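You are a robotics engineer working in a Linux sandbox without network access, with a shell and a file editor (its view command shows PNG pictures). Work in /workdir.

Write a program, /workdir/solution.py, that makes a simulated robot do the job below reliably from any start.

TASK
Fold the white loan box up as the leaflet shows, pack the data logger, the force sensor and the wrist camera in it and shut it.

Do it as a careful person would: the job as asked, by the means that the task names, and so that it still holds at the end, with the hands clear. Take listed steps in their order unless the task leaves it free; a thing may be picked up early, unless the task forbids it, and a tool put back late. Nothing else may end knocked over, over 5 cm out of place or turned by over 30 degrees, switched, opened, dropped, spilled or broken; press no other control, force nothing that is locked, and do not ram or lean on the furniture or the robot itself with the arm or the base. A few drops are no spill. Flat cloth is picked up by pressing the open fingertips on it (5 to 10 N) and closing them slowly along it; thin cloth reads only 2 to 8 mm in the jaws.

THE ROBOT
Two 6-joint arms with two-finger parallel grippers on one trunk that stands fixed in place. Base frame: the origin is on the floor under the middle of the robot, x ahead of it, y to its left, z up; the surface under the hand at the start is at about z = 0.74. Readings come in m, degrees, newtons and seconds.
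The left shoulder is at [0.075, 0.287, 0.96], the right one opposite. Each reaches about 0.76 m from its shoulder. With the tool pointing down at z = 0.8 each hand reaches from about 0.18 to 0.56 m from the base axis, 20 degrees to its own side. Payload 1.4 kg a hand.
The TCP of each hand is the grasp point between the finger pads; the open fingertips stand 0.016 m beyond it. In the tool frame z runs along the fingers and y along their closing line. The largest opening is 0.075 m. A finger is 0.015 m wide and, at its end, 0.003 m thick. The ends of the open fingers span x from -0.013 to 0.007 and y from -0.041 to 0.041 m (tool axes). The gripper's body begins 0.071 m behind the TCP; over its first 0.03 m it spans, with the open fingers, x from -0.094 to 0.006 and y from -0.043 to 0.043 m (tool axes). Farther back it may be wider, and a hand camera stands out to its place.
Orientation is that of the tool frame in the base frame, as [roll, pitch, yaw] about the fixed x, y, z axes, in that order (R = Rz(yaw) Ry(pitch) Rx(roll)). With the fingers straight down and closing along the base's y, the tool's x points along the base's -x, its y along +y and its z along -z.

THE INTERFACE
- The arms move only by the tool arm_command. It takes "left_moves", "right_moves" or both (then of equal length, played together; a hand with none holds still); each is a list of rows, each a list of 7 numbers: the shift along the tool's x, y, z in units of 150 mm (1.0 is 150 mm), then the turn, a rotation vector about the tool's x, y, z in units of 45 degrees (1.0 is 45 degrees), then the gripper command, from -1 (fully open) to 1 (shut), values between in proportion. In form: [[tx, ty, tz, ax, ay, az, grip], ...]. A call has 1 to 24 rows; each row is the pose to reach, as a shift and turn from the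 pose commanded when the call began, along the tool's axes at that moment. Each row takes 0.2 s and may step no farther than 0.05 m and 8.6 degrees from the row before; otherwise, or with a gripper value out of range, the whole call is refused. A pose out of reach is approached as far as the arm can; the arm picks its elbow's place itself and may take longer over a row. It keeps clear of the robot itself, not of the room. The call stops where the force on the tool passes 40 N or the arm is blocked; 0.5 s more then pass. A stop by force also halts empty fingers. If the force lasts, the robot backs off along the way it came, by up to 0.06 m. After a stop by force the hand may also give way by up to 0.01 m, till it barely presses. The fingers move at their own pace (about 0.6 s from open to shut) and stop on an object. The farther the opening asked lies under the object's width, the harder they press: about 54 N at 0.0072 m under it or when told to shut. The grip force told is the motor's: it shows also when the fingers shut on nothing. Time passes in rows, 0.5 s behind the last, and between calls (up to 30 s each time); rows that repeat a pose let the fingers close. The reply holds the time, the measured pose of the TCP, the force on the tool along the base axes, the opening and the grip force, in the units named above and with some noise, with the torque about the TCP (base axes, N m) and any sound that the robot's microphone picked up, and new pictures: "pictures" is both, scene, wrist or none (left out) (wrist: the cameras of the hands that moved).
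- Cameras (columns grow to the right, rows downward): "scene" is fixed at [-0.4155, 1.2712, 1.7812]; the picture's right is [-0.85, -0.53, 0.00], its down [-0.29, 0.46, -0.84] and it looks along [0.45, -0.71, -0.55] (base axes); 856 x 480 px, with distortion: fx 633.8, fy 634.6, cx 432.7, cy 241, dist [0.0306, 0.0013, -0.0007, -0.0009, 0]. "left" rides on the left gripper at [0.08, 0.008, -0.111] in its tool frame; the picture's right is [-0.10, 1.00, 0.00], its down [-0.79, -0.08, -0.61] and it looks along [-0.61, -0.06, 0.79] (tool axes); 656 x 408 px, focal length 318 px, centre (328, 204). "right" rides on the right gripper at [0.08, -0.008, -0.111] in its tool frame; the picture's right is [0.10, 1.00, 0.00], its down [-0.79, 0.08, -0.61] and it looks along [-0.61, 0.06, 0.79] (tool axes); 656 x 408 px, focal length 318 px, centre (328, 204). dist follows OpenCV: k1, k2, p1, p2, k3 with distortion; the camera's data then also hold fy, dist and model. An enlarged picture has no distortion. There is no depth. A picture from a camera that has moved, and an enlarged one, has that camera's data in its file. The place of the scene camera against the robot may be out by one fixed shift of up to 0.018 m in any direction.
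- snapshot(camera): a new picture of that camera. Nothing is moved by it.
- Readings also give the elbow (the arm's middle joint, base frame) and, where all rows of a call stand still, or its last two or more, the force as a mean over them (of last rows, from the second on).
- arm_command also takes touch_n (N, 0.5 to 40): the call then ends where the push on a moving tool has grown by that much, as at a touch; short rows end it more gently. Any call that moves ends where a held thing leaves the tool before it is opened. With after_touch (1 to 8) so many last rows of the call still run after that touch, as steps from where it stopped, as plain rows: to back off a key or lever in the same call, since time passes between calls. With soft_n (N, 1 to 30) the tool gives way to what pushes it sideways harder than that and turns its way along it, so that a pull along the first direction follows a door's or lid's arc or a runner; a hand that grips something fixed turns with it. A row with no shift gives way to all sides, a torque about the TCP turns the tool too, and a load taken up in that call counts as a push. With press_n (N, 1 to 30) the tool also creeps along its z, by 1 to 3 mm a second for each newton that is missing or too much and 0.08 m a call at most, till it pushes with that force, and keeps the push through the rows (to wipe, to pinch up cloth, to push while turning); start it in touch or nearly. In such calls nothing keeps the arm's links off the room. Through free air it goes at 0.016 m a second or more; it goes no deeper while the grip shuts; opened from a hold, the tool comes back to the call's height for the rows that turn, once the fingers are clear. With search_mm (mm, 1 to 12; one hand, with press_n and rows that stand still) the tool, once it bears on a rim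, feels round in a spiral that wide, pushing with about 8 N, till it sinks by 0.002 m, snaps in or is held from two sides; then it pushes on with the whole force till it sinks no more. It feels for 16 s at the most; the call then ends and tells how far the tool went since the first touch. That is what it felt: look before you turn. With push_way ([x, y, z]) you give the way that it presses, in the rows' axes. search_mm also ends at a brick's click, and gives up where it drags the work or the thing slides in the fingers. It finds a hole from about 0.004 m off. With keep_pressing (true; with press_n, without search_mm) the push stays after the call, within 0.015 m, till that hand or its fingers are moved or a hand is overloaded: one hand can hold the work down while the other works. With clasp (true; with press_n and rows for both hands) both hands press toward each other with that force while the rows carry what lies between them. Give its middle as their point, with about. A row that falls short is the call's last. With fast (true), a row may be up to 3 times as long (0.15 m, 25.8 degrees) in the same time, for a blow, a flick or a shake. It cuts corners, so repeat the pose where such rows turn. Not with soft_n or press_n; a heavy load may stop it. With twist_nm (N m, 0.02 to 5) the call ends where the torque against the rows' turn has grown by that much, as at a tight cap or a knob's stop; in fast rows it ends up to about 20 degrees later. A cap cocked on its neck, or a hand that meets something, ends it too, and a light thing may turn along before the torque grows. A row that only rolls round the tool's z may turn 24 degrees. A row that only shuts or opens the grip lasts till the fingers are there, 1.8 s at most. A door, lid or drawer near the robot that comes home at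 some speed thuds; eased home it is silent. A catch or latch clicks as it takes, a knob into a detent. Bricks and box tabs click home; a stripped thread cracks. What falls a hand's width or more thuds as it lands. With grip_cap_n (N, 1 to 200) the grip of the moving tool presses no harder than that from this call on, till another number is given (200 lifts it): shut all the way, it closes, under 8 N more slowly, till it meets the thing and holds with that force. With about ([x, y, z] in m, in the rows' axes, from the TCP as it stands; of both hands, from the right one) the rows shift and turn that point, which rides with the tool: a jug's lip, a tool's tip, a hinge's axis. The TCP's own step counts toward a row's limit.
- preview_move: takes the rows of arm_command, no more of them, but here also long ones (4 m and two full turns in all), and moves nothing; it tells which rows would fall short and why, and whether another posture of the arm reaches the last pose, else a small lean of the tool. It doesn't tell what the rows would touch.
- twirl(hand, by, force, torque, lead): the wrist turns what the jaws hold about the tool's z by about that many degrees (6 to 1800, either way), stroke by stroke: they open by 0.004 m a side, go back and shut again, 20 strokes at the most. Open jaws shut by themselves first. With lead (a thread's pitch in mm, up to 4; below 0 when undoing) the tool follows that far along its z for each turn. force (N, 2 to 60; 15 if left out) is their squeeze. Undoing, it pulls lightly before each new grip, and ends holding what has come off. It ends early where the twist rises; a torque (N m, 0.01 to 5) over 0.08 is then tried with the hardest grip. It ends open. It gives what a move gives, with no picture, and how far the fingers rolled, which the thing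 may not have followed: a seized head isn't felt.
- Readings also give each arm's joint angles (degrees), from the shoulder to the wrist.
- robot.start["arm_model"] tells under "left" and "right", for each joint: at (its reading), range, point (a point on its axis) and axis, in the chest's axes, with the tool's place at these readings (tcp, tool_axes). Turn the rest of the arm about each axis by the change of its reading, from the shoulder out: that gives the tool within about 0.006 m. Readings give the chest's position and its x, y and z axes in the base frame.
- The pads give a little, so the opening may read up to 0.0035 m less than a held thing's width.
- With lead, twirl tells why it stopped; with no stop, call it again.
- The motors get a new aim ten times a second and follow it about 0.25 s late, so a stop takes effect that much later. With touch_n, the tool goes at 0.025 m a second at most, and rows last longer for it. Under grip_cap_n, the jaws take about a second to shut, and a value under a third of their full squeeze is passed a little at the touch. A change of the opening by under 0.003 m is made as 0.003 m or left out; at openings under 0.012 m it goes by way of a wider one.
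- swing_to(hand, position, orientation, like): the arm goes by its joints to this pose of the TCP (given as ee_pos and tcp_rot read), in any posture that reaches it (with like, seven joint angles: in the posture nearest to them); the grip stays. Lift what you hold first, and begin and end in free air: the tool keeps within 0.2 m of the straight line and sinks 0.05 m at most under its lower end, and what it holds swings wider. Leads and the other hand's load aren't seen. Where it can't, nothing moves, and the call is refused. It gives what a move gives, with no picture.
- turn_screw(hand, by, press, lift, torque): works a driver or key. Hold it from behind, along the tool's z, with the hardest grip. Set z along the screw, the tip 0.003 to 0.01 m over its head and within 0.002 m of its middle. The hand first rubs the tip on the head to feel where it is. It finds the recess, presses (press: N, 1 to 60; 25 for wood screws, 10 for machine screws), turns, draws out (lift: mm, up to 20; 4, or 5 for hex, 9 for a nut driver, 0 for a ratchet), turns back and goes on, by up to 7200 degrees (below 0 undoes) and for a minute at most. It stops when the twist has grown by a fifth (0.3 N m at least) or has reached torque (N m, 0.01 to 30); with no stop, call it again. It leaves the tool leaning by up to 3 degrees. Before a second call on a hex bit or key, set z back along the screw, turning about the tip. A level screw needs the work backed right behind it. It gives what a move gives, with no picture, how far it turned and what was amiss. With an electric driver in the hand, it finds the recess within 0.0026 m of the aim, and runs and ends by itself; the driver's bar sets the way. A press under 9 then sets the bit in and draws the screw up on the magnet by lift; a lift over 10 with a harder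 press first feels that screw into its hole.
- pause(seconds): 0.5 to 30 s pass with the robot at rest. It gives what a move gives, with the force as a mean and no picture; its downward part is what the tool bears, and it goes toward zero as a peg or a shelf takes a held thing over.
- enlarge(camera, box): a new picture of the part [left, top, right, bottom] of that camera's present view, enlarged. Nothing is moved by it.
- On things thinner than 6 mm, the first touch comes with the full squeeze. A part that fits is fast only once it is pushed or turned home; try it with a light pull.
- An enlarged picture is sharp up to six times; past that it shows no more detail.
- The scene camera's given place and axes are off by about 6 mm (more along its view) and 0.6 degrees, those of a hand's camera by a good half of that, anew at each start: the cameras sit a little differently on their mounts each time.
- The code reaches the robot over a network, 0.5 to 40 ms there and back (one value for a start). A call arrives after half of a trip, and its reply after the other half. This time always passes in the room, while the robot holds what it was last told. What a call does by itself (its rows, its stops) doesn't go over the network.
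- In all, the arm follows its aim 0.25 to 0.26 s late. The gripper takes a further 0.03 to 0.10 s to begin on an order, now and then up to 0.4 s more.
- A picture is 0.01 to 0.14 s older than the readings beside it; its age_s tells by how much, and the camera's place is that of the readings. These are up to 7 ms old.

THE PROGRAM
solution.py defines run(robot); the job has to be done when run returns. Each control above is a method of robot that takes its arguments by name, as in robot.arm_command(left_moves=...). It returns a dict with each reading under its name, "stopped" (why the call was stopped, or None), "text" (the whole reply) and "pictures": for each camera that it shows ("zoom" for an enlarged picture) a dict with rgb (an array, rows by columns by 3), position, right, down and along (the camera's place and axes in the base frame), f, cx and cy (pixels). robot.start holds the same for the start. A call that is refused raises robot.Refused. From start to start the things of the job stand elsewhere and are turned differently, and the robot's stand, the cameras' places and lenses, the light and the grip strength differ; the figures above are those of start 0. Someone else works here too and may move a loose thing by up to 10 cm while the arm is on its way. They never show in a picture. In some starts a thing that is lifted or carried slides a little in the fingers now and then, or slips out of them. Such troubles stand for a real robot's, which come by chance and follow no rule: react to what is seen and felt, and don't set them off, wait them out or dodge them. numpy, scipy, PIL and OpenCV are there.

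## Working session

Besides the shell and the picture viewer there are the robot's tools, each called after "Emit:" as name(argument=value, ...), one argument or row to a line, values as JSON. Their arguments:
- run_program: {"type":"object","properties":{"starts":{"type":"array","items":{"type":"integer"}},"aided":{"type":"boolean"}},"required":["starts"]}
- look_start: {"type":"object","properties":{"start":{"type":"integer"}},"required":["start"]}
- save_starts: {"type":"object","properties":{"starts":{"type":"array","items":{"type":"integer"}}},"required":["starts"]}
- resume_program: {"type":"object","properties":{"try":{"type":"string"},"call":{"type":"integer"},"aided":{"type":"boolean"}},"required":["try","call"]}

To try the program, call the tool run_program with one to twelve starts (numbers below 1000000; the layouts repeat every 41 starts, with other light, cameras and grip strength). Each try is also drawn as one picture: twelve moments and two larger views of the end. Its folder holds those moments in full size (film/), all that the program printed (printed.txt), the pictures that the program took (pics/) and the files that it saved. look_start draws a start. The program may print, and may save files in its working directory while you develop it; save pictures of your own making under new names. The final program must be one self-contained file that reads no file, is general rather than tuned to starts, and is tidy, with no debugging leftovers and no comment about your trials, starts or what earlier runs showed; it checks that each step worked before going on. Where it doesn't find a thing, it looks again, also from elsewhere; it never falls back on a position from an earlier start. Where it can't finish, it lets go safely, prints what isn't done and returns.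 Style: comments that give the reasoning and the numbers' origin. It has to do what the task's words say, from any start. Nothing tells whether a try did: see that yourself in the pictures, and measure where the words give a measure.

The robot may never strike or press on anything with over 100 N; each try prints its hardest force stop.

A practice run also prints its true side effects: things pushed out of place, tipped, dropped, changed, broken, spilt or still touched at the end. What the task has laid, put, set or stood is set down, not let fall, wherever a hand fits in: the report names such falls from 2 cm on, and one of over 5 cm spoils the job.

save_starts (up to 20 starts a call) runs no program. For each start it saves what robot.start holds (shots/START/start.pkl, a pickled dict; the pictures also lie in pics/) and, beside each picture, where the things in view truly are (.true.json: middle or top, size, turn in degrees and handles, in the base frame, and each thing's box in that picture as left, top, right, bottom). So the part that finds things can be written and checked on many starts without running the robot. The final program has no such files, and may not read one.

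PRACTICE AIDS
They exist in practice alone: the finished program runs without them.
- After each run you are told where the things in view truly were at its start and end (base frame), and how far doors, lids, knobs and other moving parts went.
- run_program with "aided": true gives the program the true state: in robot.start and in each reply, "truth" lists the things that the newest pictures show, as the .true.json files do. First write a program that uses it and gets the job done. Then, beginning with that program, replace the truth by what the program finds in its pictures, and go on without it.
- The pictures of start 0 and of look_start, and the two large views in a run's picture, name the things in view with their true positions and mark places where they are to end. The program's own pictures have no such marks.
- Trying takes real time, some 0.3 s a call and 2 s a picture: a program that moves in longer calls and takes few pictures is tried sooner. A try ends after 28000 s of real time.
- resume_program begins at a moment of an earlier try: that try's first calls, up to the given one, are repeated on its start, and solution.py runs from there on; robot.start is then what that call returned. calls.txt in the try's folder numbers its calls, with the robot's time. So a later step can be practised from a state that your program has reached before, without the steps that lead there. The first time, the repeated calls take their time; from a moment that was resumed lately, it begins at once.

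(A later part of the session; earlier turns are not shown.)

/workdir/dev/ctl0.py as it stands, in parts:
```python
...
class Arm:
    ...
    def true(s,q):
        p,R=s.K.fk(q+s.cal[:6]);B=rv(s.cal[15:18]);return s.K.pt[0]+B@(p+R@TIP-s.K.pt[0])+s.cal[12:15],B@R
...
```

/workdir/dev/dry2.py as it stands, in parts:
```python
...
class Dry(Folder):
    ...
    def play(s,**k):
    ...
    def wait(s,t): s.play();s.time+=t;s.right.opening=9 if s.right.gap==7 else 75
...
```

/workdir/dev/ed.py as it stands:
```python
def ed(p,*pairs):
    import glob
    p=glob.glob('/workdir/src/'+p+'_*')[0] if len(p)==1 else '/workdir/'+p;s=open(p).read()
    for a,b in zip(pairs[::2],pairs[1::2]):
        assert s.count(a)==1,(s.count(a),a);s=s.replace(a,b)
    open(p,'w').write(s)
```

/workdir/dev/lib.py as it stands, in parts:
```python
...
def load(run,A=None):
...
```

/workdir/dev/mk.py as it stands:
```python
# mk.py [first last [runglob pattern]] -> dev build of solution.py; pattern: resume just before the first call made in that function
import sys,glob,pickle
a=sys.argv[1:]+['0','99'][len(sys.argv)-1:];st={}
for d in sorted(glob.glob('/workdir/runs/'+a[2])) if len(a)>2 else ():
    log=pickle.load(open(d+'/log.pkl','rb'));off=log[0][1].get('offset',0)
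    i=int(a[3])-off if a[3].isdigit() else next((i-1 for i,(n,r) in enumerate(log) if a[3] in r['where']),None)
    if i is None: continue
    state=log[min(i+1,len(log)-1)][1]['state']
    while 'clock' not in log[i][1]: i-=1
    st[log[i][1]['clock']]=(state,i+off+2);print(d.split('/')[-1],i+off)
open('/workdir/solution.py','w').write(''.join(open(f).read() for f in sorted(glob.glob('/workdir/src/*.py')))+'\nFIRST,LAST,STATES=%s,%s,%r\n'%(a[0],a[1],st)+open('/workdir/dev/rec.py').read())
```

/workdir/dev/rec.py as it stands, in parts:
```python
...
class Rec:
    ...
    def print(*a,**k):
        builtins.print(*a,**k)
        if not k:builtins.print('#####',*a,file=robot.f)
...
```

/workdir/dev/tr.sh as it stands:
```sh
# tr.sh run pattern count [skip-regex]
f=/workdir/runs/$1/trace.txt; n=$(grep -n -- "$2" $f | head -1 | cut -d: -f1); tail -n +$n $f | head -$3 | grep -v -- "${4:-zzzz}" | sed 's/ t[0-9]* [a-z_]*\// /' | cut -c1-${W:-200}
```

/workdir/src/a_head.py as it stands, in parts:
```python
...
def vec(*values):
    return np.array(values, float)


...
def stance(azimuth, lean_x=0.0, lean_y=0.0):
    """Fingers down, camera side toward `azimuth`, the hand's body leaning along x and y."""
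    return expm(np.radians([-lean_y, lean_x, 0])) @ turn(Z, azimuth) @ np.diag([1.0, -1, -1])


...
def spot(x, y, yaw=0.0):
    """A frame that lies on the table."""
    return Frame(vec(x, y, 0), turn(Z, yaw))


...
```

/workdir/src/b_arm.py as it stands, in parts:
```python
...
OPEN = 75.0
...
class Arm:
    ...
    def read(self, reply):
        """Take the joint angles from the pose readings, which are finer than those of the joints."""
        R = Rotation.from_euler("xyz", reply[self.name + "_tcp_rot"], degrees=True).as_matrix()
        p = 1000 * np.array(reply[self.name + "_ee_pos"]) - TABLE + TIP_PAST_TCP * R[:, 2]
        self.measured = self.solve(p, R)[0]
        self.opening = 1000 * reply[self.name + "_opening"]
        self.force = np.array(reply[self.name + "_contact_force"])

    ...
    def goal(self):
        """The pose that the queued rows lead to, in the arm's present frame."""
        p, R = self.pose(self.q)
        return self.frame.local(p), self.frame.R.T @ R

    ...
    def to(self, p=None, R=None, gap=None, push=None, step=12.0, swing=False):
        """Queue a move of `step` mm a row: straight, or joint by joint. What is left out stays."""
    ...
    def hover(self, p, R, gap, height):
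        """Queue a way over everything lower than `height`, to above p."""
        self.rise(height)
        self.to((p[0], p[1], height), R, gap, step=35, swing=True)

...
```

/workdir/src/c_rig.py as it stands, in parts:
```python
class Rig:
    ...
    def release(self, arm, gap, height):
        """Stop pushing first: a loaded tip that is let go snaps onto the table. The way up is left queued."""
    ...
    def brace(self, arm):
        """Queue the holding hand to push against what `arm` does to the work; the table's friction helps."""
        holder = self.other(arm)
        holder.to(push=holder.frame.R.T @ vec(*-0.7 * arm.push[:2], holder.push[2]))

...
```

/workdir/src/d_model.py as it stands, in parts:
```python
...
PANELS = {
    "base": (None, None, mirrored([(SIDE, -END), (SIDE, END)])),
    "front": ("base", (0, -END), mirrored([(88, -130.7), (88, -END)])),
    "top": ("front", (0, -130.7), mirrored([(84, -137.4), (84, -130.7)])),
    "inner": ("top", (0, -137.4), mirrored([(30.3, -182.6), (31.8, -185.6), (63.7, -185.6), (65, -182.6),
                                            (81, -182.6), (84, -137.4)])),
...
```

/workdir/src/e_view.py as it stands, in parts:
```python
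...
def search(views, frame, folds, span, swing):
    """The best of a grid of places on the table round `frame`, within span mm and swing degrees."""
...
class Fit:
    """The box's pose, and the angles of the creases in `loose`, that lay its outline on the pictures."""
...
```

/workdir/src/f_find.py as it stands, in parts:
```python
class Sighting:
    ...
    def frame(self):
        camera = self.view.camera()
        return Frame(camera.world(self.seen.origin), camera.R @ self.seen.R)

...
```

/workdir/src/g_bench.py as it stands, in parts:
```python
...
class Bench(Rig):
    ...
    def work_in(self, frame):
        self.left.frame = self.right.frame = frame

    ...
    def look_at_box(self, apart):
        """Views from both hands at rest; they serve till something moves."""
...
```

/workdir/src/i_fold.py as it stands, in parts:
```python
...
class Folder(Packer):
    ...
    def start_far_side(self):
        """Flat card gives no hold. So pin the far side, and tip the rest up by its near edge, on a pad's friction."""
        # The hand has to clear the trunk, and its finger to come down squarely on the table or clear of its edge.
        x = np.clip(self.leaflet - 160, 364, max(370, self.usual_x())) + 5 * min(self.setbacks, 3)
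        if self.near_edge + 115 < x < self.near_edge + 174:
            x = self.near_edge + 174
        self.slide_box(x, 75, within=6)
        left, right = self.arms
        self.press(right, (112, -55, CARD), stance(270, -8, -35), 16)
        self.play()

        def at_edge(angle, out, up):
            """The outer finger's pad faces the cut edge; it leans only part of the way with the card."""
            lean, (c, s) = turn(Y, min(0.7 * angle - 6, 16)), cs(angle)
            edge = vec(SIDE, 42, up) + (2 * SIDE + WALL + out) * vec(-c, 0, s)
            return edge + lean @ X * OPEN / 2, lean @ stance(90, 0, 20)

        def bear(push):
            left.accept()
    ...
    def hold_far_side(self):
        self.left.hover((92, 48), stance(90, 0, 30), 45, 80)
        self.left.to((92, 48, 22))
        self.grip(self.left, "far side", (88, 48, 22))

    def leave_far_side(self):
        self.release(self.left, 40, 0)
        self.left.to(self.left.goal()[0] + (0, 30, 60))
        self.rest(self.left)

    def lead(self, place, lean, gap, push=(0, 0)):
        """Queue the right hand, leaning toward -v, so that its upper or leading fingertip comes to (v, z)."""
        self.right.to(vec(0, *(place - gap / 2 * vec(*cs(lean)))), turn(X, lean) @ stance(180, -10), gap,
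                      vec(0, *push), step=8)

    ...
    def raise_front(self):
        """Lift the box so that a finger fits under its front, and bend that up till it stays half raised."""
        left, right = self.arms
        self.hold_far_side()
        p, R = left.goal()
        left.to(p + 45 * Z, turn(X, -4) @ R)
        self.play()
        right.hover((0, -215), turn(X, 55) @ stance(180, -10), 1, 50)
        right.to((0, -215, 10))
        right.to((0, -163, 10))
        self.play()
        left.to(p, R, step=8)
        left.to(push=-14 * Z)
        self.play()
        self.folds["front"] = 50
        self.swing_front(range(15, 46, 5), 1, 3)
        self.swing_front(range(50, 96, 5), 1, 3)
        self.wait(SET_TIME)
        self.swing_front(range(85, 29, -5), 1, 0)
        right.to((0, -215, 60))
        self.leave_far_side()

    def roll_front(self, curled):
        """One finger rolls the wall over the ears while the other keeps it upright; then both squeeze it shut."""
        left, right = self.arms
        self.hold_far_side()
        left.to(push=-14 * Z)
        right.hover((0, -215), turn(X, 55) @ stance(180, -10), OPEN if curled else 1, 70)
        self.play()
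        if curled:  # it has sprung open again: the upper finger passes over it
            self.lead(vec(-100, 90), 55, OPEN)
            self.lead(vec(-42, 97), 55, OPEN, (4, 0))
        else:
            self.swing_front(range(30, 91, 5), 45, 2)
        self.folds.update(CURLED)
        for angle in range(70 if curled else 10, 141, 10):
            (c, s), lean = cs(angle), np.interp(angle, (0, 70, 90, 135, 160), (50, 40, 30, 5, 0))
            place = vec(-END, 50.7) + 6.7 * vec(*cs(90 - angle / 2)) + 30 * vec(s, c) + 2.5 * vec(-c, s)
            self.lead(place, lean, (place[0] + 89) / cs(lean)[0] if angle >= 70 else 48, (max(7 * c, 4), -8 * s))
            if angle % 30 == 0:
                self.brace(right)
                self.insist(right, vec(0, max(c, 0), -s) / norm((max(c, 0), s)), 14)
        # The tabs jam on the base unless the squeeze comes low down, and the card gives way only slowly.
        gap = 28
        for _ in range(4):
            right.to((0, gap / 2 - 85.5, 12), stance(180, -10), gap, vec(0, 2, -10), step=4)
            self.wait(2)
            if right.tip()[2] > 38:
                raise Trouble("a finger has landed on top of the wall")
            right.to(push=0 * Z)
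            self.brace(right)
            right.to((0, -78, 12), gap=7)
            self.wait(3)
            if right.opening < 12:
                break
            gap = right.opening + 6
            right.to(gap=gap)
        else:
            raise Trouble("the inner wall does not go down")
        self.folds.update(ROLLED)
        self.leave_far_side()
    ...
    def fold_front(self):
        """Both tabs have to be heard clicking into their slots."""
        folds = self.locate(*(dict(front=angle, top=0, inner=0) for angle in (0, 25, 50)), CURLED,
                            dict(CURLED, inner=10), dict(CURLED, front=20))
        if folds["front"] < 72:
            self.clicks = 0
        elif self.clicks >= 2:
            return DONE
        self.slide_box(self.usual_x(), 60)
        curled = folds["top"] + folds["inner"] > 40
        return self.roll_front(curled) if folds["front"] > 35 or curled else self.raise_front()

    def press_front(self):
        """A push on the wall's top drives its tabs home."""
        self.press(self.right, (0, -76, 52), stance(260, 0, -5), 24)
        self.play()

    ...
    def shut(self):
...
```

```bash
cd /workdir && cat > dev/t15.py <<'E'
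import sys,pickle,glob,numpy as np
for d in sys.argv[1:]:
  for f in sorted(glob.glob('/workdir/runs/%s/log.pkl'%d)):
    log=pickle.load(open(f,'rb'));T={};old=None;print(f.split('/')[-2]);n_=0
    for i,(n,r) in enumerate(log):
        T.update({t['name'].replace('white loan box','').strip():t for t in r.get('truth',[])})
        g={''.join(w[0] for w in n.split()):v['now'] for n,v in T.items() if 'now' in v}
        if 'wt' not in g or g['wt']+g['iw']<170: continue
        a=np.radians(np.cumsum([g['fw'],g['wt'],g['iw']]));L=np.array([49.2,6.7,48.2])
        cur=np.array([g['fw'],g['wt'],g['iw']])
        if old is None or abs(cur-old).max()>.45 or r.get('heard'):
            print('  ',i,r['where'][-1],cur.round(1),'v %.1f z %.1f'%(-81.5-L@np.cos(a),1.5+L@np.sin(a)),'ears',round(g['lfe']),round(g['rfe']),'sides',round(g['ls']),round(g['rs']),r.get('heard') or '');old=cur;n_+=1
            if r.get('heard') or n_>5:break
E
python3 dev/t15.py '068_*' '067_*' '064_*'; python3 - <<'E'
import json,glob
f=sorted(glob.glob('/workdir/shots/0/pics/*true.json'))[0]
d=json.load(open(f))
d=d if isinstance(d,list) else d.get('things',d)
for t in d:
    if 'inner' in t['name'] or 'top' in t['name'] or 'slot' in t['name'] or 'tab' in t['name']: print(t)
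E
```

```text
068_start16
   358 roll_front [ 89.7  69.8 106.8] v -72.4 z 4.9 ears 90 90 sides 88 90 
   359 roll_front [ 89.9  71.7 108.5] v -75.3 z 4.6 ears 90 90 sides 88 90 
   363 release [ 89.8  69.8 108.5] v -73.8 z 4.9 ears 90 90 sides 88 90 
   365 press_front [ 89.7  70.3 107.9] v -73.7 z 4.8 ears 90 90 sides 88 90 
   381 roll_front [ 90.6  57.9 121.4] v -75.2 z 6.0 ears 90 90 sides 88 90 
   382 roll_front [ 90.5  58.9 120.5] v -75.2 z 5.9 ears 90 90 sides 88 90 
068_start28
   358 roll_front [ 89.9  72.1 108. ] v -75.2 z 4.6 ears 90 90 sides 88 90 
   362 release [ 89.9  72.9 107.3] v -75.3 z 4.5 ears 90 90 sides 88 90 
   363 release [ 89.6  74.6 104.2] v -74.1 z 4.3 ears 90 90 sides 88 90 
   364 press_front [ 89.6  77.3 101.6] v -74.1 z 4.0 ears 90 90 sides 89 90 
   365 press_front [89.6 84.9 94.2] v -74.1 z 3.2 ears 90 90 sides 89 89 click, click
068_start32
068_start44
   352 roll_front [ 89.9  71.6 108.5] v -75.2 z 4.6 ears 90 90 sides 88 90 
   357 release [ 89.8  69.8 108.5] v -73.8 z 4.9 ears 90 90 sides 88 90 
   359 press_front [ 89.7  70.3 107.9] v -73.7 z 4.8 ears 90 90 sides 88 90 
   375 roll_front [ 90.1  67.5 112.5] v -75.3 z 5.1 ears 90 90 sides 88 90 
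   381 press_front [ 90.3  64.5 115.4] v -75.3 z 5.4 ears 90 90 sides 88 88 
   382 press_front [ 90.5  65.3 114.6] v -75.3 z 5.2 ears 90 90 sides 88 88 
068_start45
   329 roll_front [ 89.9  71.2 108.9] v -75.2 z 4.7 ears 90 90 sides 88 89 
   334 release [ 89.8  69.8 108.6] v -73.9 z 4.9 ears 90 90 sides 88 89 
   336 press_front [ 89.7  70.2 108.1] v -73.8 z 4.8 ears 90 90 sides 88 89 
   354 roll_front [ 90.   68.7 111.3] v -75.3 z 4.9 ears 90 90 sides 88 89 
   360 press_front [ 89.9  71.6 108.5] v -75.2 z 4.6 ears 90 90 sides 88 88 
   361 press_front [ 90.5  70.8 109.3] v -75.2 z 4.6 ears 90 90 sides 88 88 
068_start48
   360 roll_front [ 89.9  71.7 108.4] v -75.2 z 4.6 ears 90 90 sides 88 90 
   365 release [ 89.8  69.8 108.5] v -73.8 z 4.9 ears 90 90 sides 88 90 
   367 press_front [ 89.7  70.3 107.9] v -73.7 z 4.8 ears 90 90 sides 88 90 
   382 roll_front [ 90.   68.6 111.5] v -75.3 z 4.9 ears 90 90 sides 88 90 
   388 press_front [ 90.   69.1 111. ] v -75.3 z 4.9 ears 90 90 sides 88 88 
   389 press_front [ 90.5  70.4 109.7] v -75.2 z 4.7 ears 90 90 sides 88 88 
068_start79
   420 roll_front [ 90.5  59.2 120.2] v -75.2 z 5.9 ears 90 90 sides 88 90 
   427 press_front [ 90.5  60.2 119.3] v -75.2 z 5.8 ears 90 90 sides 88 88 
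067_start0
067_start16
067_start28
067_start44
   386 roll_front [ 89.9  71.6 108.5] v -75.2 z 4.6 ears 90 90 sides 88 90 
   391 click_tabs [ 90.5  73.3 106.9] v -75.2 z 4.4 ears 90 90 sides 88 90 
   399 let_go [ 90.5  72.8 107.4] v -75.2 z 4.4 ears 90 90 sides 88 90 
   400 release [ 89.8  69.9 108.4] v -73.8 z 4.9 ears 90 90 sides 88 90 
   420 grip [ 89.7  69.8 107.9] v -73.3 z 4.9 ears 90 90 sides 88 90 
   428 roll_front [ 90.  69. 111.] v -75.2 z 4.9 ears 90 90 sides 88 90 
067_start45
   335 roll_front [ 89.9  72.  108.2] v -75.3 z 4.6 ears 90 90 sides 88 90 
   340 click_tabs [ 90.6  72.9 107.3] v -75.2 z 4.4 ears 90 90 sides 88 89 
   349 release [ 89.7  74.1 104.7] v -74.1 z 4.4 ears 90 90 sides 88 89 
   356 drag [89.5 80.5 98.5] v -74.1 z 3.7 ears 90 90 sides 89 89 click, click
067_start48
067_start60
   409 roll_front [ 89.9  71.8 108.3] v -75.2 z 4.6 ears 90 90 sides 88 90 
   414 click_tabs [ 90.5  74.2 106. ] v -75.2 z 4.3 ears 90 90 sides 88 90 
   423 release [ 89.7  74.4 104.5] v -74.1 z 4.3 ears 90 90 sides 88 89 
   430 drag [89.5 80.5 98.5] v -74.1 z 3.7 ears 90 90 sides 89 89 click, click
067_start79
064_start23
   308 release [ 89.9  69.5 109.1] v -74.1 z 4.9 ears 90 90 sides 88 88 
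   309 click_tabs [ 89.9  71.8 108.4] v -75.3 z 4.6 ears 90 90 sides 88 88 
   310 click_tabs [90.5 80.6 99.9] v -75.3 z 3.5 ears 90 90 sides 89 89 click, click
064_start4
   292 regain [ 89.8  69.7 108.5] v -73.7 z 4.9 ears 90 90 sides 88 88 
064_start7
   324 click_tabs [89.1 73.8 97.8] v -68.1 z 5.1 ears 90 90 sides 88 88 
   325 click_tabs [ 90.6  69.6 104. ] v -69.8 z 5.0 ears 91 91 sides 88 88 
   326 release [ 90.5  73.2 107. ] v -75.2 z 4.4 ears 90 90 sides 88 88 
   327 release [ 89.6  76.2 102.7] v -74.1 z 4.2 ears 90 90 sides 88 88 
   328 work [ 89.6  77.3 101.6] v -74.1 z 4.0 ears 90 90 sides 89 89 
   336 click_tabs [ 89.7  78.2 102.1] v -75.2 z 3.9 ears 90 90 sides 89 89 
{'name': 'white loan box wall top', 'centre': [0.346, -0.047, 0.741], 'moves': 'turns', 'axis': [-0.99, 0.14, 0.0], 'pivot': [0.346, -0.043, 0.741], 'now': -0.0, 'shut_open': [90.0, 0.0], 'box': [188, 60, 222, 181]}
{'name': 'white loan box inner wall', 'centre': [0.342, -0.074, 0.741], 'handles': [[0.339, -0.09, 0.741]], 'moves': 'turns', 'axis': [-0.99, 0.14, 0.0], 'pivot': [0.345, -0.05, 0.741], 'now': 0.0, 'shut_open': [90.0, 0.0], 'box': [140, 60, 218, 194]}
```

```bash
cd /workdir
sed -n 95,213p src/b_arm.py
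```

```text
        """The measured tip, in the arm's present frame."""
        return self.frame.local(self.pose(self.measured)[0])

    def goal(self):
        """The pose that the queued rows lead to, in the arm's present frame."""
        p, R = self.pose(self.q)
        return self.frame.local(p), self.frame.R.T @ R

    def reaches(self, p, R, inward=60):
        """Whether a pose leaves the joints room, and keeps the arm off the trunk and the hand off its shelf."""
        hand = Frame(self.frame.world(p), self.frame.R @ R)
        q, room = self.joints(hand.origin, hand.R)
        x, _, z = hand.world(HAND_CORNERS).T
        return room > 5 and q[0] < np.radians(inward) and np.all(np.maximum(x, z) > SHELF + 15)

    def leaning(self, p, R):
        """R, leant toward the shoulder as far as it takes to reach p."""
        axis = np.cross(Z, self.frame.local(self.shoulder) - p)
        stances = [turn(axis / norm(axis), lean) @ R for lean in range(0, 61, 3)]
        return next((leant for leant in stances if self.reaches(p, leant, 70)), R)

    def restart(self, aim):
        """Drop what is queued and plan on from the motors' present aim."""
        self.q = self.aim = self.sent = aim
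        self.slack, self.push, self.rows = np.zeros(6), np.zeros(3), []

    def accept(self):
        """Plan on from where the tip has got to, such as a surface that it has met."""
        self.q, self.slack = self.measured, np.zeros(6)

    def give(self, way):
        """By how many mm the tip yields to each newton along a direction."""
        p, _, points, axes = self.chain(self.q)
        return np.sum((np.cross(axes, p - points) @ self.frame.R @ way) ** 2 / STIFFNESS) / norm(way) ** 2

    def friction(self, q):
        points = self.chain(q)[2]
        overhang = np.linalg.norm((points[5] - points)[:, :2], axis=1)
        return np.radians(FRICTION + FRICTION_PER_MM * overhang) * self.friction_scale

    def learn_friction(self):
        """After a free move, joints that were dragged to the end show how far they trail."""
        expected = self.friction(self.q)
        ratio = (self.sent - self.measured) * np.sign(self.slack) / expected
        dragged = np.abs(self.slack) > 0.99 * expected
        self.friction_scale[dragged] *= np.clip(ratio[dragged], 0.5, 2) ** 0.25

    def queue(self, q, gap, push):
        """Aim past q by what friction holds back and by what makes the tip push as asked."""
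        _, _, points, axes = chain = self.chain(q)
        limit = self.friction(q)
        # The lead swings over eight times as fast as the joint turns back, so it stalls little.
        self.slack = np.clip(self.slack + 8 * (q - self.q), -limit, limit)
        aim = np.clip(q + self.slack + np.cross(axes, chain[0] - points) @ push / STIFFNESS, *RANGE)
        self.rows += self.bridge(self.aim, aim, gap, q)
        self.q, self.aim, self.gap, self.push = q, aim, gap, push

    def bridge(self, start, aim, *rest):
        """Rows from one aim to the next, each within arm_command's 50 mm and 8.6 degrees."""
        (p0, R0), (p1, R1) = self.chain(start)[:2], self.chain(aim)[:2]
        count = int(max(norm(p1 - p0) / 45, np.degrees(norm(logm(R1 @ R0.T))) / 8.2)) + 1
        return [(start + (aim - start) * (i + 1) / count, *rest) for i in range(count)]

    def resume(self, rows):
        """A stop has put the motors' aim to about where the arm is: go on from there with these rows."""
        self.sent, rows = self.measured, rows or [(self.aim, self.gap, self.q)]
        self.rows = self.bridge(self.sent, *rows[0]) + rows[1:]

    def to(self, p=None, R=None, gap=None, push=None, step=12.0, swing=False):
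        """Queue a move of `step` mm a row: straight, or joint by joint. What is left out stays."""
        (p0, R0), q0, gap0, push0 = self.pose(self.q), self.q, self.gap, self.push
        p = p0 if p is None else self.frame.world(p)
        R = R0 if R is None else self.frame.R @ R
        gap = gap0 if gap is None else gap
        push = push0 if push is None else self.frame.R @ push
        spin = logm(R @ R0.T)
        count = int(max(norm(p - p0) / step, np.degrees(norm(spin)) / 7, norm(push - push0) / 4)) + 1
        for t in np.arange(1, count + 1) / count:
            q, room = self.joints(p, R) if swing else self.joints(p0 + (p - p0) * t, expm(spin * t) @ R0)
            if room < -5:
                raise Trouble(f"the {self.name} hand cannot reach {p.round()}")
            if swing:  # the tip would dip on the way when the hand swings through upright
                between, axes = self.pose(q0 + (q - q0) * t)
                q = self.joints(between + max(p0[2] + (p[2] - p0[2]) * t - between[2], 0) * Z, axes)[0]
            self.queue(q, gap0 + (gap - gap0) * t, push0 + (push - push0) * t)

    def rise(self, height):
        """Queue: stop pushing, then go straight up to at least this height."""
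        self.to(push=0 * Z)
        self.to(np.maximum(self.goal()[0], (-np.inf, -np.inf, height)), step=20)

    def hover(self, p, R, gap, height):
        """Queue a way over everything lower than `height`, to above p."""
        self.rise(height)
        self.to((p[0], p[1], height), R, gap, step=35, swing=True)

    def roll(self, hinge, axis, angle, push=None):
        """Queue a turn of the whole hand about an axis through `hinge`; returns how far the joints let it go."""
        (p, R), done = self.goal(), 0.0
        for part in np.linspace(0, angle, int(abs(angle) / 4) + 2)[1:]:
            place, axes = hinge + turn(axis, part) @ (p - hinge), turn(axis, part) @ R
            if self.joints(self.frame.world(place), self.frame.R @ axes)[1] < 1.2:
                break
            self.to(place, axes, push=push, step=20)
            done = part
        return done

    def take_rows(self, count):
        """The next rows as arm_command wants them; an arm that has run out holds still."""
        rows = self.rows[:count]
        rows, self.rows = rows + rows[-1:] * (count - len(rows)), self.rows[count:]
        p0, R0 = self.chain(self.sent)[:2]
        moves = []
        for self.sent, gap, _ in rows:
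            p, R = self.chain(self.sent)[:2]
            shift = R0.T @ (p - p0 - TIP_PAST_TCP * (R[:, 2] - R0[:, 2]))
            moves.append(np.r_[shift / 150, np.degrees(logm(R0.T @ R)) / 45,
                               np.clip(1 - 2 * gap / OPEN, -1, 1)].tolist())
        return moves
```

```bash
cd /workdir && python3 - <<'E'
exec(open('/workdir/dev/ed.py').read())
ed('i','''        """One finger rolls the wall over the ears while the other keeps it upright; then both squeeze it shut."""
        left, right = self.arms
        self.hold_far_side()
        left.to(push=-14 * Z)
        right.hover(''','''        """One finger rolls the wall over the ears while the other keeps it upright."""
        right = self.right
        right.hover(''',
'''        # The tabs jam on the base unless the squeeze comes low down, and the card gives way only slowly.
        gap = 28
''','''
    def lock_front(self):
        """Squeeze the rolled wall shut, and get its tabs into their slots."""
        # The tabs jam on the base unless the squeeze comes low down, and the card gives way only slowly.
        right, gap = self.right, 28
''',
'''            right.to((0, -78, 12), gap=7)
''','''            right.to((0, -78, 15), gap=7)
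''',
'''        self.leave_far_side()
        self.release(right, 40, 75)
        self.press_front()

    def fold_front''','''        # The squeeze itself holds the inner wall up. So the outer finger lets go, and the inner one wipes it down.
        right.to(push=-6 * Y)
        for force in (5, 7, 9):
            self.brace(right)
            self.play()
            self.lead(vec(-73, 13), -6, 22, (-force - 1, -force))
            self.wait(1)
            if self.clicks >= 2:
                break
        right.to(push=0 * Z)
        self.brace(right)
        self.release(right, OPEN, 75)

    def fold_front''',
'''        curled = folds["top"] + folds["inner"] > 40
        return self.roll_front(curled) if folds["front"] > 35 or curled else self.raise_front()
''','''        self.hold_far_side()
        curl = folds["top"] + folds["inner"]
        if folds["front"] < 35 and curl < 40:
            self.raise_front()
            return self.leave_far_side()
        self.left.to(push=-14 * Z)
        if folds["front"] < 72:
            self.roll_front(curl > 40)
        else:
            self.right.hover((0, -72), stance(180, -10), 28, 70)
        self.lock_front()
        self.leave_far_side()
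        return self.press_front()
''',
'''        left, right = self.arms
        self.hold_far_side()
        p, R = left.goal()
''','''        left, right = self.arms
        p, R = left.goal()
''',
'''        right.to((0, -215, 60))
        self.leave_far_side()
''','''        right.to((0, -215, 60))
''')
E
python3 dev/mk.py 10 11 '068_*' roll_front; for s in 48 44 16 45 28 79; do grep -n "look_at_box\|grip" runs/068_start$s/trace.txt | grep -B3 -m1 "zzzz" ; grep -B12 -m1 roll_front runs/068_start$s/trace.txt | grep -v fit | cut -c1-40 | tr '\n' ';'; echo; done
```

```text
068_start16 345
068_start28 345
068_start44 339
068_start45 315
068_start48 347
068_start79 382
343 t642 leave_far_side/release l[85 49 ;344 t646 locate/look_at_box l[-53 253 19;349 t655 hold_far_side/grip l[87 49 20] ;350 t656 hold_far_side/grip l[88 47 20] ;352 t660 fold_front/roll_front l[87 50 1;
335 t640 leave_far_side/release l[90 45 ;336 t645 locate/look_at_box l[-65 233 20;341 t653 hold_far_side/grip l[87 47 23] ;342 t654 hold_far_side/grip l[88 46 23] ;344 t658 fold_front/roll_front l[86 48 2;
341 t639 leave_far_side/release l[88 45 ;342 t644 locate/look_at_box l[-74 242 20;347 t652 hold_far_side/grip l[89 47 21] ;348 t653 hold_far_side/grip l[89 45 21] ;350 t657 fold_front/roll_front l[89 48 1;
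311 t592 leave_far_side/release l[81 50 ;312 t597 locate/look_at_box l[-53 251 20;317 t605 hold_far_side/grip l[85 49 18] ;318 t606 hold_far_side/grip l[86 48 19] ;320 t610 fold_front/roll_front l[84 50 1;
341 t666 leave_far_side/release l[85 49 ;342 t671 locate/look_at_box l[-53 251 20;347 t679 hold_far_side/grip l[87 47 21] ;348 t680 hold_far_side/grip l[88 46 22] ;350 t684 fold_front/roll_front l[87 48 1;
378 t692 leave_far_side/release l[86 48 ;379 t697 locate/look_at_box l[-44 253 20;384 t705 hold_far_side/grip l[88 49 21] ;385 t706 hold_far_side/grip l[88 48 22] ;387 t710 fold_front/roll_front l[86 50 1;
```

Emit:
resume_program(
  try="068_start48",
  call=347,
  aided=true,
)

```text
start 48: the program ran to its end; ended at 712 s after 42 calls; force stops 0; side effects: none; picture: runs/069_start48/film.png
truly, at the start (base frame, m): white loan box middle [0.417, 0.23, 0.741], turned 22.0 degrees; data logger middle [0.548, -0.026, 0.75], turned -18.0 degrees; white loan box inside top [0.416, 0.231, 0.743], turned 22.0 degrees; force sensor middle [0.464, -0.225, 0.75], turned -74.0 degrees; wrist camera middle [0.409, -0.051, 0.75], turned 137.0 degrees; white loan box left side middle [0.314, 0.188, 0.741], turned to 0.0 degrees (shut 90.0, open 0.0); white loan box left back ear middle [0.274, 0.286, 0.741], turned to 0.0 degrees (shut 90.0, open 0.0); white loan box back wall middle [0.377, 0.328, 0.741], turned to -0.0 degrees (shut 90.0, open 0.0); white loan box left front ear middle [0.355, 0.088, 0.741], turned to -0.0 degrees (shut 90.0, open 0.0); white loan box left lid wing middle [0.244, 0.387, 0.741], turned to 0.0 degrees (shut 90.0, open 0.0); white loan box front wall middle [0.457, 0.131, 0.741], turned to -0.0 degrees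 (shut 90.0, open 0.0); white loan box lid middle [0.339, 0.422, 0.741], turned to -0.0 degrees (shut 90.0, open 0.0); white loan box wall top middle [0.468, 0.105, 0.741], turned to -0.0 degrees (shut 90.0, open 0.0); white loan box right side middle [0.52, 0.272, 0.741], turned to -0.0 degrees (shut 90.0, open 0.0); white loan box right back ear middle [0.48, 0.37, 0.741], turned to 0.0 degrees (shut 90.0, open 0.0); white loan box inner wall middle [0.478, 0.08, 0.741], turned to -0.0 degrees (shut 90.0, open 0.0)
truly, at the end (base frame, m): white loan box middle [0.362, 0.048, 0.742], turned 1.0 degrees; data logger middle [0.508, -0.319, 0.75], turned 0.0 degrees; white loan box inside top [0.362, 0.05, 0.743], turned 1.0 degrees; force sensor middle [0.31, -0.318, 0.75], turned -84.0 degrees; wrist camera middle [0.41, -0.322, 0.75], turned 90.0 degrees; white loan box lid flap middle [0.357, 0.352, 0.742], turned to 0.1 degrees (shut 90.0, open 0.0); white loan box left lid wing middle [0.258, 0.257, 0.742], turned to 1.3 degrees (shut 90.0, open 0.0); white loan box lid middle [0.358, 0.256, 0.741], turned to 0.0 degrees (shut 90.0, open 0.0); white loan box wall top middle [0.363, -0.03, 0.791], turned to 84.8 degrees (shut 90.0, open 0.0); white loan box left back ear middle [0.301, 0.126, 0.766], turned to 89.1 degrees (shut 90.0, open 0.0); white loan box front wall middle [0.363, -0.033, 0.766], turned to 89.4 degrees (shut 90.0, open 0.0); white loan box right lid wing middle [0.459, 0.261, 0.742], turned to 1.3 degrees (shut 90.0, open 0.0); white loan box back wall middle [0.36, 0.155, 0.742], turned to -0.0 degrees (shut 90.0, open 0.0); white loan box inner wall middle [0.363, -0.026, 0.767], turned to 94.4 degrees (shut 90.0, open 0.0); white loan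 box right back ear middle [0.42, 0.129, 0.766], turned to 87.7 degrees (shut 90.0, open 0.0); white loan box left side middle [0.275, 0.047, 0.766], turned to 88.9 degrees (shut 90.0, open 0.0)
truly, parts that move: white loan box left side turns from 90 (shut) to 0 (open) degrees: 0 at the start, 0 to 138.9 on the way, 88.9 at the end; white loan box left back ear turns from 90 (shut) to 0 (open) degrees: 0 at the start, -6.6 to 149.3 on the way, 89.1 at the end; white loan box back wall turns from 90 (shut) to 0 (open) degrees: -0 at the start, -3.9 to 11.3 on the way, -0 at the end; white loan box left front ear turns from 90 (shut) to 0 (open) degrees: -0 at the start, -6.4 to 149.6 on the way, 89.6 at the end; white loan box left lid wing turns from 90 (shut) to 0 (open) degrees: 0 at the start, 0 to 1.4 on the way, 1.3 at the end; white loan box front wall turns from 90 (shut) to 0 (open) degrees: -0 at the start, -2.8 to 90.6 on the way, 89.4 at the end; white loan box lid turns from 90 (shut) to 0 (open) degrees: -0 at the start, -0.4 to 13.1 on the way, 0 at the end; white loan box wall top turns from 90 (shut) to 0 (open) degrees: -0 at the start, -0.2 to 96.3 on the way, 84.8 at the end
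The box is folded, packed and shut.
```

```bash
cd /workdir; ls runs | tail -2; cat runs/068_start32/trace.txt | grep -v "survey\|view" | tail -22 | cut -c1-150
```

```text
068_start79
069_start48
   fit 12 32 [416. 318.   0.] -38
##### Could not lay the box straight: the box is not seen in the shape that it should have
207 t247 let_go/regain |[-11 -247 2] -0/0
208 t248 let_go/regain |[-11 -247 2] -0/0
209 t249 let_go/release l[306 399 202] e[-2 -1 -4] F[-2 0 -2] o75.0 |[-11 -247 2] -0/0
210 t250 work/let_go l[306 399 202] e[-2 -1 -4] F[0 0 -2] o75.0 |[-11 -247 2] -0/0
211 t251 let_go/release r[307 -300 201] e[-2 0 -5] F[0 -1 -2] o75.0 |[-11 -247 2] -0/0
212 t252 work/let_go r[307 -300 201] e[-2 0 -5] F[0 1 -1] o75.0 |[-11 -247 2] -0/0
213 t253 locate/look_at_box l[306 300 198] e[-4 0 -2] F[2 0 1] o75.0 r[305 -200 201] e[-5 0 1] F[3 1 0] o75.0 |[-11 -247 2] -0/0
   fit 25 101 [360. 301.  -0.] 6
   fit 76 83 [373. 197.  -0.] -1
218 t257 locate/look_at_box l[310 402 198] e[0 2 -2] F[-1 -2 -2] o75.0 r[310 -302 199] e[0 -2 -1] F[-2 0 -1] o75.0 |[-11 -247 2] -0/0
   fit 22 116 [383. 306.  -0.] -6
   fit 17 33 [413. 320.   0.] -37
##### Could not lay the box straight: the box is not seen in the shape that it should have
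223 t261 let_go/regain |[-11 -247 2] -0/0
224 t262 let_go/regain |[-11 -247 2] -0/0
225 t262 let_go/release l[307 400 203] e[-2 -1 -4] F[-1 -1 0] o75.0 |[-11 -247 2] -0/0
226 t263 work/let_go l[307 400 203] e[-2 -1 -4] F[-1 0 -1] o75.0 |[-11 -247 2] -0/0
227 t264 let_go/release r[306 -301 202] e[-2 0 -5] F[0 0 0] o75.0 |[-11 -247 2] -0/0
228 t265 work/let_go r[306 -301 202] e[-2 0 -5] F[0 0 -1] o75.0 |[-11 -247 2] -0/0
##### Not done: lay the box straight, fold the sides, fold the ears, roll the front wall, fold the wings, fold the flap, stand the back wall up, pack 
```

```bash
cd /workdir && W=170 dev/tr.sh 069_start48 lock_front 14 'fit\|look_at'; echo; f=runs/068_start32/trace.txt; n=$(grep -n "#####" $f | head -1 | cut -d: -f1); head -$n $f | grep -v "survey\|view" | tail -16 | sed 's/ t[0-9]* [a-z_]*\// /' | cut -c1-170
```

```text
366 lock_front r[-5 -68 3] e[-5 3 -9] F[-1 -2 6] o26.9 |[2 1 1] 0/0 fw=89 iw=62 lfe=90 wt=96
367 lock_front |[2 1 1] 0/0
368 lock_front l[84 52 15] e[-1 2 -3] F[0 0 13] o1.9 r[-3 -78 7] e[-3 0 -8] F[1 2 -4] o9.0 |[2 2 5] 0/3 iw=110 ls=88 rs=92 wt=70
369 lock_front |[2 2 6] 0/3
370 lock_front l[84 55 15] e[-1 6 -3] F[0 -4 12] o1.9 r[-3 -82 7] e[-3 -4 -8] F[4 8 -4] o9.0 |[3 1 5] 0/2
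371 lock_front r[-3 -90 7] e[-3 -6 -7] F[-2 3 3] o22.4 |[3 0 5] 1/2
372 lock_front |[3 0 3] 1/1 iw=107 rs=90 wt=73
373 lock_front l[84 55 15] e[-1 5 -3] F[0 -4 13] o2.2 |[3 0 3] 1/1
374 lock_front r[-4 -91 3] e[-4 -7 -11] F[0 5 2] o22.4 |[3 0 1] 1/0
375 lock_front |[3 -1 1] 1/0 wt=75
376 lock_front l[84 55 15] e[-1 6 -3] F[0 -5 12] o2.2 |[3 -1 1] 1/0 iw=105
377 lock_front r[-4 -92 3] e[-4 -8 -11] F[-1 7 6] o22.7 |[3 -1 1] 1/0
378 lock_front |[3 -1 1] 1/0 iw=102 wt=78
379 release l[84 52 15] e[-2 2 -3] F[-1 -1 10] o2.2 r[-2 -86 6] e[-2 -2 -8] F[-1 -1 0] o22.1 |[3 -1 1] 1/0

89 put r[487 -288 79] e[2 -3 -1] F[-1 0 -1] o63.0 |[5 -5 1] -1/0
90 look_at_box l[310 301 200] e[0 1 0] F[2 1 1] o75.0 r[307 -201 200] e[-3 -1 0] F[2 0 2] o75.0 |[5 -5 1] -1/0
   fit 214 1 [384. 343.   1.] 0
95 drag l[383 395 1] e[0 2 -1] F[1 1 8] o0.0 |[6 -3 1] -1/0
96 drag l[374 225 0] e F[-2 3 7] o0.0 |[-6 -154 1] -1/0
97 drag l[370 146 0] e[1 19 -1] F[-1 4 11] o0.0 |[-11 -226 1] -0/0
98 drag l[370 132 1] e[0 6 0] F[-2 4 9] o0.0 |[-11 -238 1] -0/0
99 drag l[370 123 1] e[0 -4 0] F[-1 5 10] o0.0 |[-11 -246 1] -0/0
100 drag l[375 122 58] e[5 -1 -2] F[-1 -1 -1] o0.0 |[-11 -247 2] -0/0
101 look_at_box l[313 302 200] e[3 2 0] F[2 0 2] o75.0 r[309 -200 200] e[-1 0 0] F[0 0 1] o75.0 |[-11 -247 2] -0/0
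   fit 27 100 [378. 302.   0.] -4
   fit 77 83 [372. 202.  -0.] -0
106 look_at_box l[311 403 199] e[1 3 -1] F[-1 -1 -2] o75.0 r[310 -301 198] e[0 -1 -2] F[-2 0 -1] o75.0 |[-11 -247 2] -0/0
   fit 24 115 [384. 304.  -0.] -6
   fit 18 35 [416. 322.   0.] -37
##### Could not lay the box straight: the box is not seen in the shape that it should have
```

```bash
cd /workdir && sed -n 1,204p src/g_bench.py
```

```text
# ---------------------------------------------------------------- knowing the bench

# Poses to calibrate in: turn of the camera toward the arm's own side, lean ahead, lean outward, height.
# The high ones pass over anything on the table, the low ones are like those used in folding.
HIGH_VIEWS = [(45, -10, 10, 200), (90, -8, 0, 190), (70, 8, -15, 150), (20, -20, -10, 200), (0, 0, 0, 180),
              (-30, -10, 25, 190)]
LOW_VIEWS = [(45, 0, 0, 150), (120, 0, 0, 90), (90, -35, 15, 100), (90, 0, 30, 80), (80, 25, 15, 90),
             (0, 15, 0, 90), (-50, 0, 10, 100), (0, -10, 45, 90)]
# From these the right camera sees all that the right hand can reach: x, y, azimuth and lean ahead.
LOOKOUTS = [(280, -300, 180, 0), (420, -200, 180, -10), (330, -150, 270, 0), (300, -150, 120, 0),
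            (400, -60, 200, -10), (430, -330, 190, -10), (300, -30, 230, 0)]


class Bench(Rig):
    """What the robot knows of the table and the things on it, and how it finds that out."""

    def __init__(self, robot):
        super().__init__(robot)
        self.views = [View(arm, robot.start["pictures"][arm.name]) for arm in self.arms]
        self.box, self.folds, self.items, self.surveys = None, {}, {}, []
        self.near_edge = self.right_edge = self.leaflet = None
        self.unpacked, self.taken_from, self.glance = list(ITEMS), None, (None, [])

    def view(self, arm):
        self.wait(0.5)  # till the arm stands quite still
        return View(arm, self.robot.snapshot(camera=arm.name)["pictures"][arm.name])

    def work_in(self, frame):
        self.left.frame = self.right.frame = frame

    def rest(self, *arms, apart=250):
        """Queue the way to where a hand is clear of the work and its camera looks at it."""
        for arm in arms:
            frame, arm.frame = arm.frame, WORLD
            arm.rise(80)
            arm.to((310, 50 + arm.side * apart, 200), stance(180 - 45 * arm.side, -12, 22 * arm.side), OPEN,
                   step=35, swing=True)
            arm.frame = frame

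    def find_blank(self):
        """Search all round for the flat blank, from further along the table if need be, and calibrate on it."""
        view = self.views[0]
        for apart in (250, 400, 100):
            sighting = Sighting(view, search([view], spot(420, 160), {}, 260, 180))
            if sighting.good and self.box is None:
                self.box = spot(*sighting.frame().origin[:2], sighting.frame().yaw)
                return self.survey(HIGH_VIEWS)
            self.box = None
            self.rest(self.right)
            self.rest(self.left, apart=apart)
            view = self.view(self.left)
        raise Trouble("the flat box is not seen")

    def survey(self, poses):
        """Calibrate both arms by looking at the flat blank from many sides."""
        views = []
        self.work_in(WORLD)
        for arm in self.arms:
            self.rest(self.other(arm), apart=380)
            self.play()
            target = self.box.world((0, 50, 0)) + 50 * arm.side * Y
            for azimuth, ahead, outward, height in poses:
                R = stance(180 - arm.side * azimuth, ahead, arm.side * outward)
                sight = R @ (-80, 0, 127)  # from the camera past the fingertips
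                p = target - sight * height / -sight[2]
                p = vec(np.clip(p[0], 280, 390), arm.side * np.clip(arm.side * p[1], 20, 450), height)
                if arm.reaches(p, R):
                    arm.to(p, R, OPEN, step=35, swing=True)
                    views.append(self.view(arm))
                    arm.learn_friction()
            self.rest(arm)
            views.append(self.view(arm))
        self.views += views
        self.calibrate_on(views)

    def calibrate_on(self, views):
        """The second round starts from the first one's result, and so lays each outline more surely."""
        for span in (80, 0):
            sightings = [Sighting(view, search([view], self.box, {}, span, span / 8)) for view in views]
            sightings = [sighting for sighting in sightings if sighting.good]
            if min(sum(sighting.view.arm is arm for sighting in sightings) for arm in self.arms) < 2:
                raise Trouble("the blank is not seen well enough to calibrate on")
            self.box = calibrate(self.arms, self.surveys + [sightings])
        self.surveys.append(sightings)

    def map_table(self):
        """Find the table's near and right edges, and the nearest thing that stands behind the work."""
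        self.views += [self.look_out(*lookout) for lookout in LOOKOUTS[:3]]
        xs, ys = np.arange(150, 700, 5), np.arange(-560, 350, 5)
        grid = np.array([[(x, y, 0) for y in ys] for x in xs])
        green = np.max([sample(view.table, view.project(grid)) for view in self.views], 0) > 0.6
        self.near_edge = xs[np.argmax(green[:, ys > -300].mean(1) > 0.3)]
        self.right_edge = ys[np.argmax(green[(xs > self.near_edge) & (xs < 560)].mean(0) > 0.7)]
        free = green | on_blank(self.box.local(grid.reshape(-1, 3)), 10).reshape(green.shape)
        behind = np.uint8(~free[xs > 440][:, ys > -60])
        taken = cv2.morphologyEx(behind, cv2.MORPH_OPEN, np.ones((11, 11)), borderValue=0)  # not the instruments
        self.leaflet = xs[xs > 440][taken.any(1)].min(initial=xs[-1])

    def look_out(self, x, y, azimuth, lean):
        self.right.frame = WORLD
        self.right.rise(80)
        self.right.to((x, y, 190), stance(azimuth, lean), OPEN, step=35, swing=True)
        return self.view(self.right)

    def spy(self, name, views):
        """Whether these views show the instrument on the table; notes its place if so."""
        matches = [(error, place) for error, place in (find_item(view, name) for view in views)
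                   # The farther from where it last was, the better it has to match.
                   if place and error + norm(place.origin - self.items.get(name, place).origin) / 300 < 4
                   and np.all(place.origin[:2] > (self.near_edge, self.right_edge))
                   and np.all(place.origin[:2] < (850, 400))]
        if matches:
            self.items[name] = min(matches, key=lambda match: match[0])[1]
        return bool(matches)

    def look_for(self, name):
        if not any(self.spy(name, [self.look_out(*lookout)]) for lookout in LOOKOUTS):
            raise Trouble(f"the {name} is not seen")

    def look_at_box(self, apart):
        """Views from both hands at rest; they serve till something moves."""
        if self.glance[0] != (self.reply["clock"], apart):
            self.rest(*self.arms, apart=apart)
            self.play()
            for arm in self.arms:
                if arm.lost or norm(arm.tip() - arm.goal()[0]) > 10:
                    self.regain(arm)
            views = [self.view(arm) for arm in self.arms]
            self.glance = (self.reply["clock"], apart), views
        for view in self.glance[1] if self.folds else ():
            view.bare = (self.near_edge + 15, self.right_edge + 15), (self.leaflet - 15, 420)
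        return self.glance[1]

    def locate(self, *shapes):
        """Take both hands off the work and measure the box anew; moves are then given in its frame.

        Returns the creases' measured angles. If one of `shapes` fits clearly better than self.folds, it counts."""
        shapes = [self.folds] + [{**self.folds, **shape} for shape in shapes if shape.items() - self.folds.items()]
        for apart in (250, 350):
            views = self.look_at_box(apart)
            for span, swing in ((24, 8), (130, 42)):
                fits = [Fit(views, search(views, self.box, folds, span, swing), folds, loose=list(folds))
                        for folds in shapes]
                fit = min(fits, key=lambda fit: (fit.hits < 60, fit.against - 8 * (fit is fits[0])))
                if fit.hits >= 60 and fit.agreement > 0.88:
                    self.box, self.folds = spot(*fit.frame.origin[:2], fit.frame.yaw), fit.given
                    self.work_in(self.box)
                    return {name: fit.folds.get(name, 0.0) for name in PANELS}
        raise Trouble("the box is not seen in the shape that it should have")

    def slide_box(self, x, y, within=20):
        """Locate the box and, while it is out of place, drag it with a fingertip of each hand."""
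        for drags in range(9):
            folds = self.locate()
            off = self.box.origin - (x, y, 0)
            if abs(off[0]) < within + drags and abs(off[1]) < 25 and abs(self.box.yaw) < 7:
                return folds
            # The blank sweeps the least room when it turns about v = 40.
            swing, pivot = np.clip(-self.box.yaw, -45, 45), 40 * Y
            start, end = self.box.world(pivot), vec(x, y, 0) + pivot
            way = []
            for t in np.linspace(0, 1, int(max(norm(end - start) / 8, abs(swing) / 3)) + 2):
                R = turn(Z, self.box.yaw + t * swing)
                way.append(Frame(start + t * (end - start) - R @ pivot, R))
            across = 110 * way[len(way) // 2].R.T @ Y
            places = 150 * Y, (-50 if self.folds.get("front") else -115) * Y
            if abs(swing) == 45:
                places = pivot + across, pivot - across
            holds = dict(zip(self.arms, places))
            if self.box.world(places[1])[1] > 130:  # too far over for the right hand
                holds = {self.left: 50 * Y}
            self.drag({arm: [frame.world(place + CARD * Z) for frame in way] for arm, place in holds.items()},
                      lambda arm: stance(180 - 40 * arm.side, 0, 15 * arm.side), 8)
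        raise Trouble("the box does not slide into place")

    def drag(self, ways, stance_of, force):
        """Press on something and draw it along; the pads grip at least twice as well as the table."""
        self.work_in(WORLD)
        for arm, way in ways.items():
            farthest = max(way, key=lambda p: norm(p - arm.shoulder))
            self.press(arm, way[0], arm.leaning(farthest + 50 * Z, stance_of(arm)), force)
        self.play()
        for arm, way in ways.items():
            arm.accept()
            offset, run = arm.tip() - way[0], way[-1] - way[0]
            for p in way:
                arm.to(p + offset, push=force * (0.2 * run / max(norm(run), 20) - Z))
        self.play()
        ends = {arm: arm.goal()[0] for arm in ways}
        for _ in range(6):  # the soft arms lag behind by up to 40 mm: aim further till they have arrived
            lags = {arm: (end - arm.tip()) * (1, 1, 0) for arm, end in ends.items()}
            if max(map(norm, lags.values())) < 4:
                break
            for arm, lag in lags.items():
                push = (arm.push + lag / arm.give(lag)) * (1, 1, 0)
                arm.to(push=push * min(1, force / norm(push)) - force * Z)
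            self.play()
        for arm in ways:
            arm.accept()
            arm.to(push=-force * Z)
            arm.rise(60)
        self.play()
```

```bash
cd /workdir && python3 - <<'E'
exec(open('/workdir/dev/ed.py').read())
ed('i','''        for _ in range(4):
            right.to((0, gap / 2 - 85.5, 12), stance(180, -10), gap, vec(0, 2, -10), step=4)
''','''        for height in (16, 13, 10, 10):
            right.to((0, gap / 2 - 85.5, height), stance(180, -10), gap, vec(0, 2, -9), step=4)
''',
'''            right.to((0, -78, 15), gap=7)
''','''            self.play()
            right.to((0, -78, height), gap=4)
''',
'''            self.lead(vec(-73, 13), -6, 22, (-force - 1, -force))
''','''            self.lead(vec(-73, height - 2), -6, 22, (-force - 1, -force))
''')
ed('g','''                      lambda arm: stance(180 - 40 * arm.side, 0, 15 * arm.side), 8)
''','''                      lambda arm: stance(180 - 40 * arm.side, 0, 15 * arm.side), 8)
            self.box = way[-1]
''',
'''        for apart in (250, 350):
            views = self.look_at_box(apart)
            for span, swing in ((24, 8), (130, 42)):
                fits = [Fit(views, search(views, self.box, folds, span, swing), folds, loose=list(folds))
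                        for folds in shapes]
                fit = min(fits, key=lambda fit: (fit.hits < 60, fit.against - 8 * (fit is fits[0])))
                if fit.hits >= 60 and fit.agreement > 0.88:
                    self.box, self.folds = spot(*fit.frame.origin[:2], fit.frame.yaw), fit.given
                    self.work_in(self.box)
                    return {name: fit.folds.get(name, 0.0) for name in PANELS}
''','''        for apart, span, swing in ((250, 24, 8), (250, 130, 42), (350, 24, 8), (350, 130, 42), (350, 300, 70)):
            views = self.look_at_box(apart)
            fits = [Fit(views, search(views, self.box, folds, span, swing), folds, loose=list(folds))
                    for folds in shapes]
            fit = min(fits, key=lambda fit: (fit.hits < 60, fit.against - 8 * (fit is fits[0])))
            if fit.hits >= 60 and fit.agreement > 0.88:
                self.box, self.folds = spot(*fit.frame.origin[:2], fit.frame.yaw), fit.given
                self.work_in(self.box)
                return {name: fit.folds.get(name, 0.0) for name in PANELS}
''')
E
python3 dev/mk.py 10 11 '068_*' roll_front >/dev/null; grep -n "def search" -A24 src/e_view.py; grep -n "#####\|STOP" runs/068_start79/trace.txt | cut -c1-420 | head -8
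```

```text
107:def search(views, frame, folds, span, swing):
108-    """The best of a grid of places on the table round `frame`, within span mm and swing degrees."""
109-    frames, best = panel_frames(frame, folds), (-np.inf, frame)
110-    pitch, step = np.clip(span / 10, 4, 12), np.clip(swing / 4, 2, 6)
111-    offsets = np.arange(-(span // pitch), span // pitch + 1) * pitch
112-    shifts = np.array([(x, y, 0) for x in offsets for y in offsets])
113-    rims = []
114-    for view in views:
115-        outward = np.vstack([RIMS[name][1] @ panel.R.T for name, panel in frames.items()])
116-        points = edge_points(frames, view.camera().origin)
117-        keep, _, white = view.silhouette(frames)
118-        keep = keep[white] if folds else np.flatnonzero(FREE_RIM)
119-        rims.append((view, frame.local(points[keep[::2]]), outward[keep[::2]] @ frame.R * (pitch / 2 + 3)))
120-    for angle in np.arange(-(swing // step), swing // step + 1) * step:
121-        trial, score = Frame(frame.origin, turn(Z, angle) @ frame.R), np.zeros(len(shifts))
122-        for view, points, margin in rims:
123-            if len(points):
124-                inside, outside = (view.project(trial.world(points + way * margin) + shifts[:, None])
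125-                                   for way in (-1, 1))
126-                score += np.sum(sample(view.card, inside) * sample(view.table, outside)
127-                                - sample(view.table, inside), 1)
128-        score -= 0.002 * np.linalg.norm(shifts, axis=1) + 0.01 * abs(angle)  # of equals, the nearest
129-        if score.max() > best[0]:
130-            best = score.max(), Frame(trial.origin + shifts[score.argmax()], trial.R)
131-    return best[1]
91:164 t228 start_far_side/bear l[-107 44 1] e[-1 -1 0] F[1 -1 4] o74.8 |[-2 -3 2] -0/0 STOP None["left hand out of reach, approached as far as the arm can: row 3 (row 3: the arm would meet the robot's body; short by 0.004 m and 1.0 degrees)"]
92:##### Could not fold the sides: a move fell short
185:259 t396 start_near_side/release l[97 42 46] e[9 -7 16] F[0 0 0] o40.0 |[8 -14 2] -1/0 rs=78 STOP None["left hand out of reach, approached as far as the arm can: row 1 (row 1: the arm can't take that pose from this posture; short by 0.0 m and 3.0 degrees)"]
186:##### Could not fold the sides: a move fell short
340:##### Could not roll the front wall: a finger has landed on top of the wall
401:##### Could not roll the front wall: the box is not seen in the shape that it should have
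438:##### Could not roll the front wall: the box is not seen in the shape that it should have
475:##### Could not roll the front wall: the box is not seen in the shape that it should have
```

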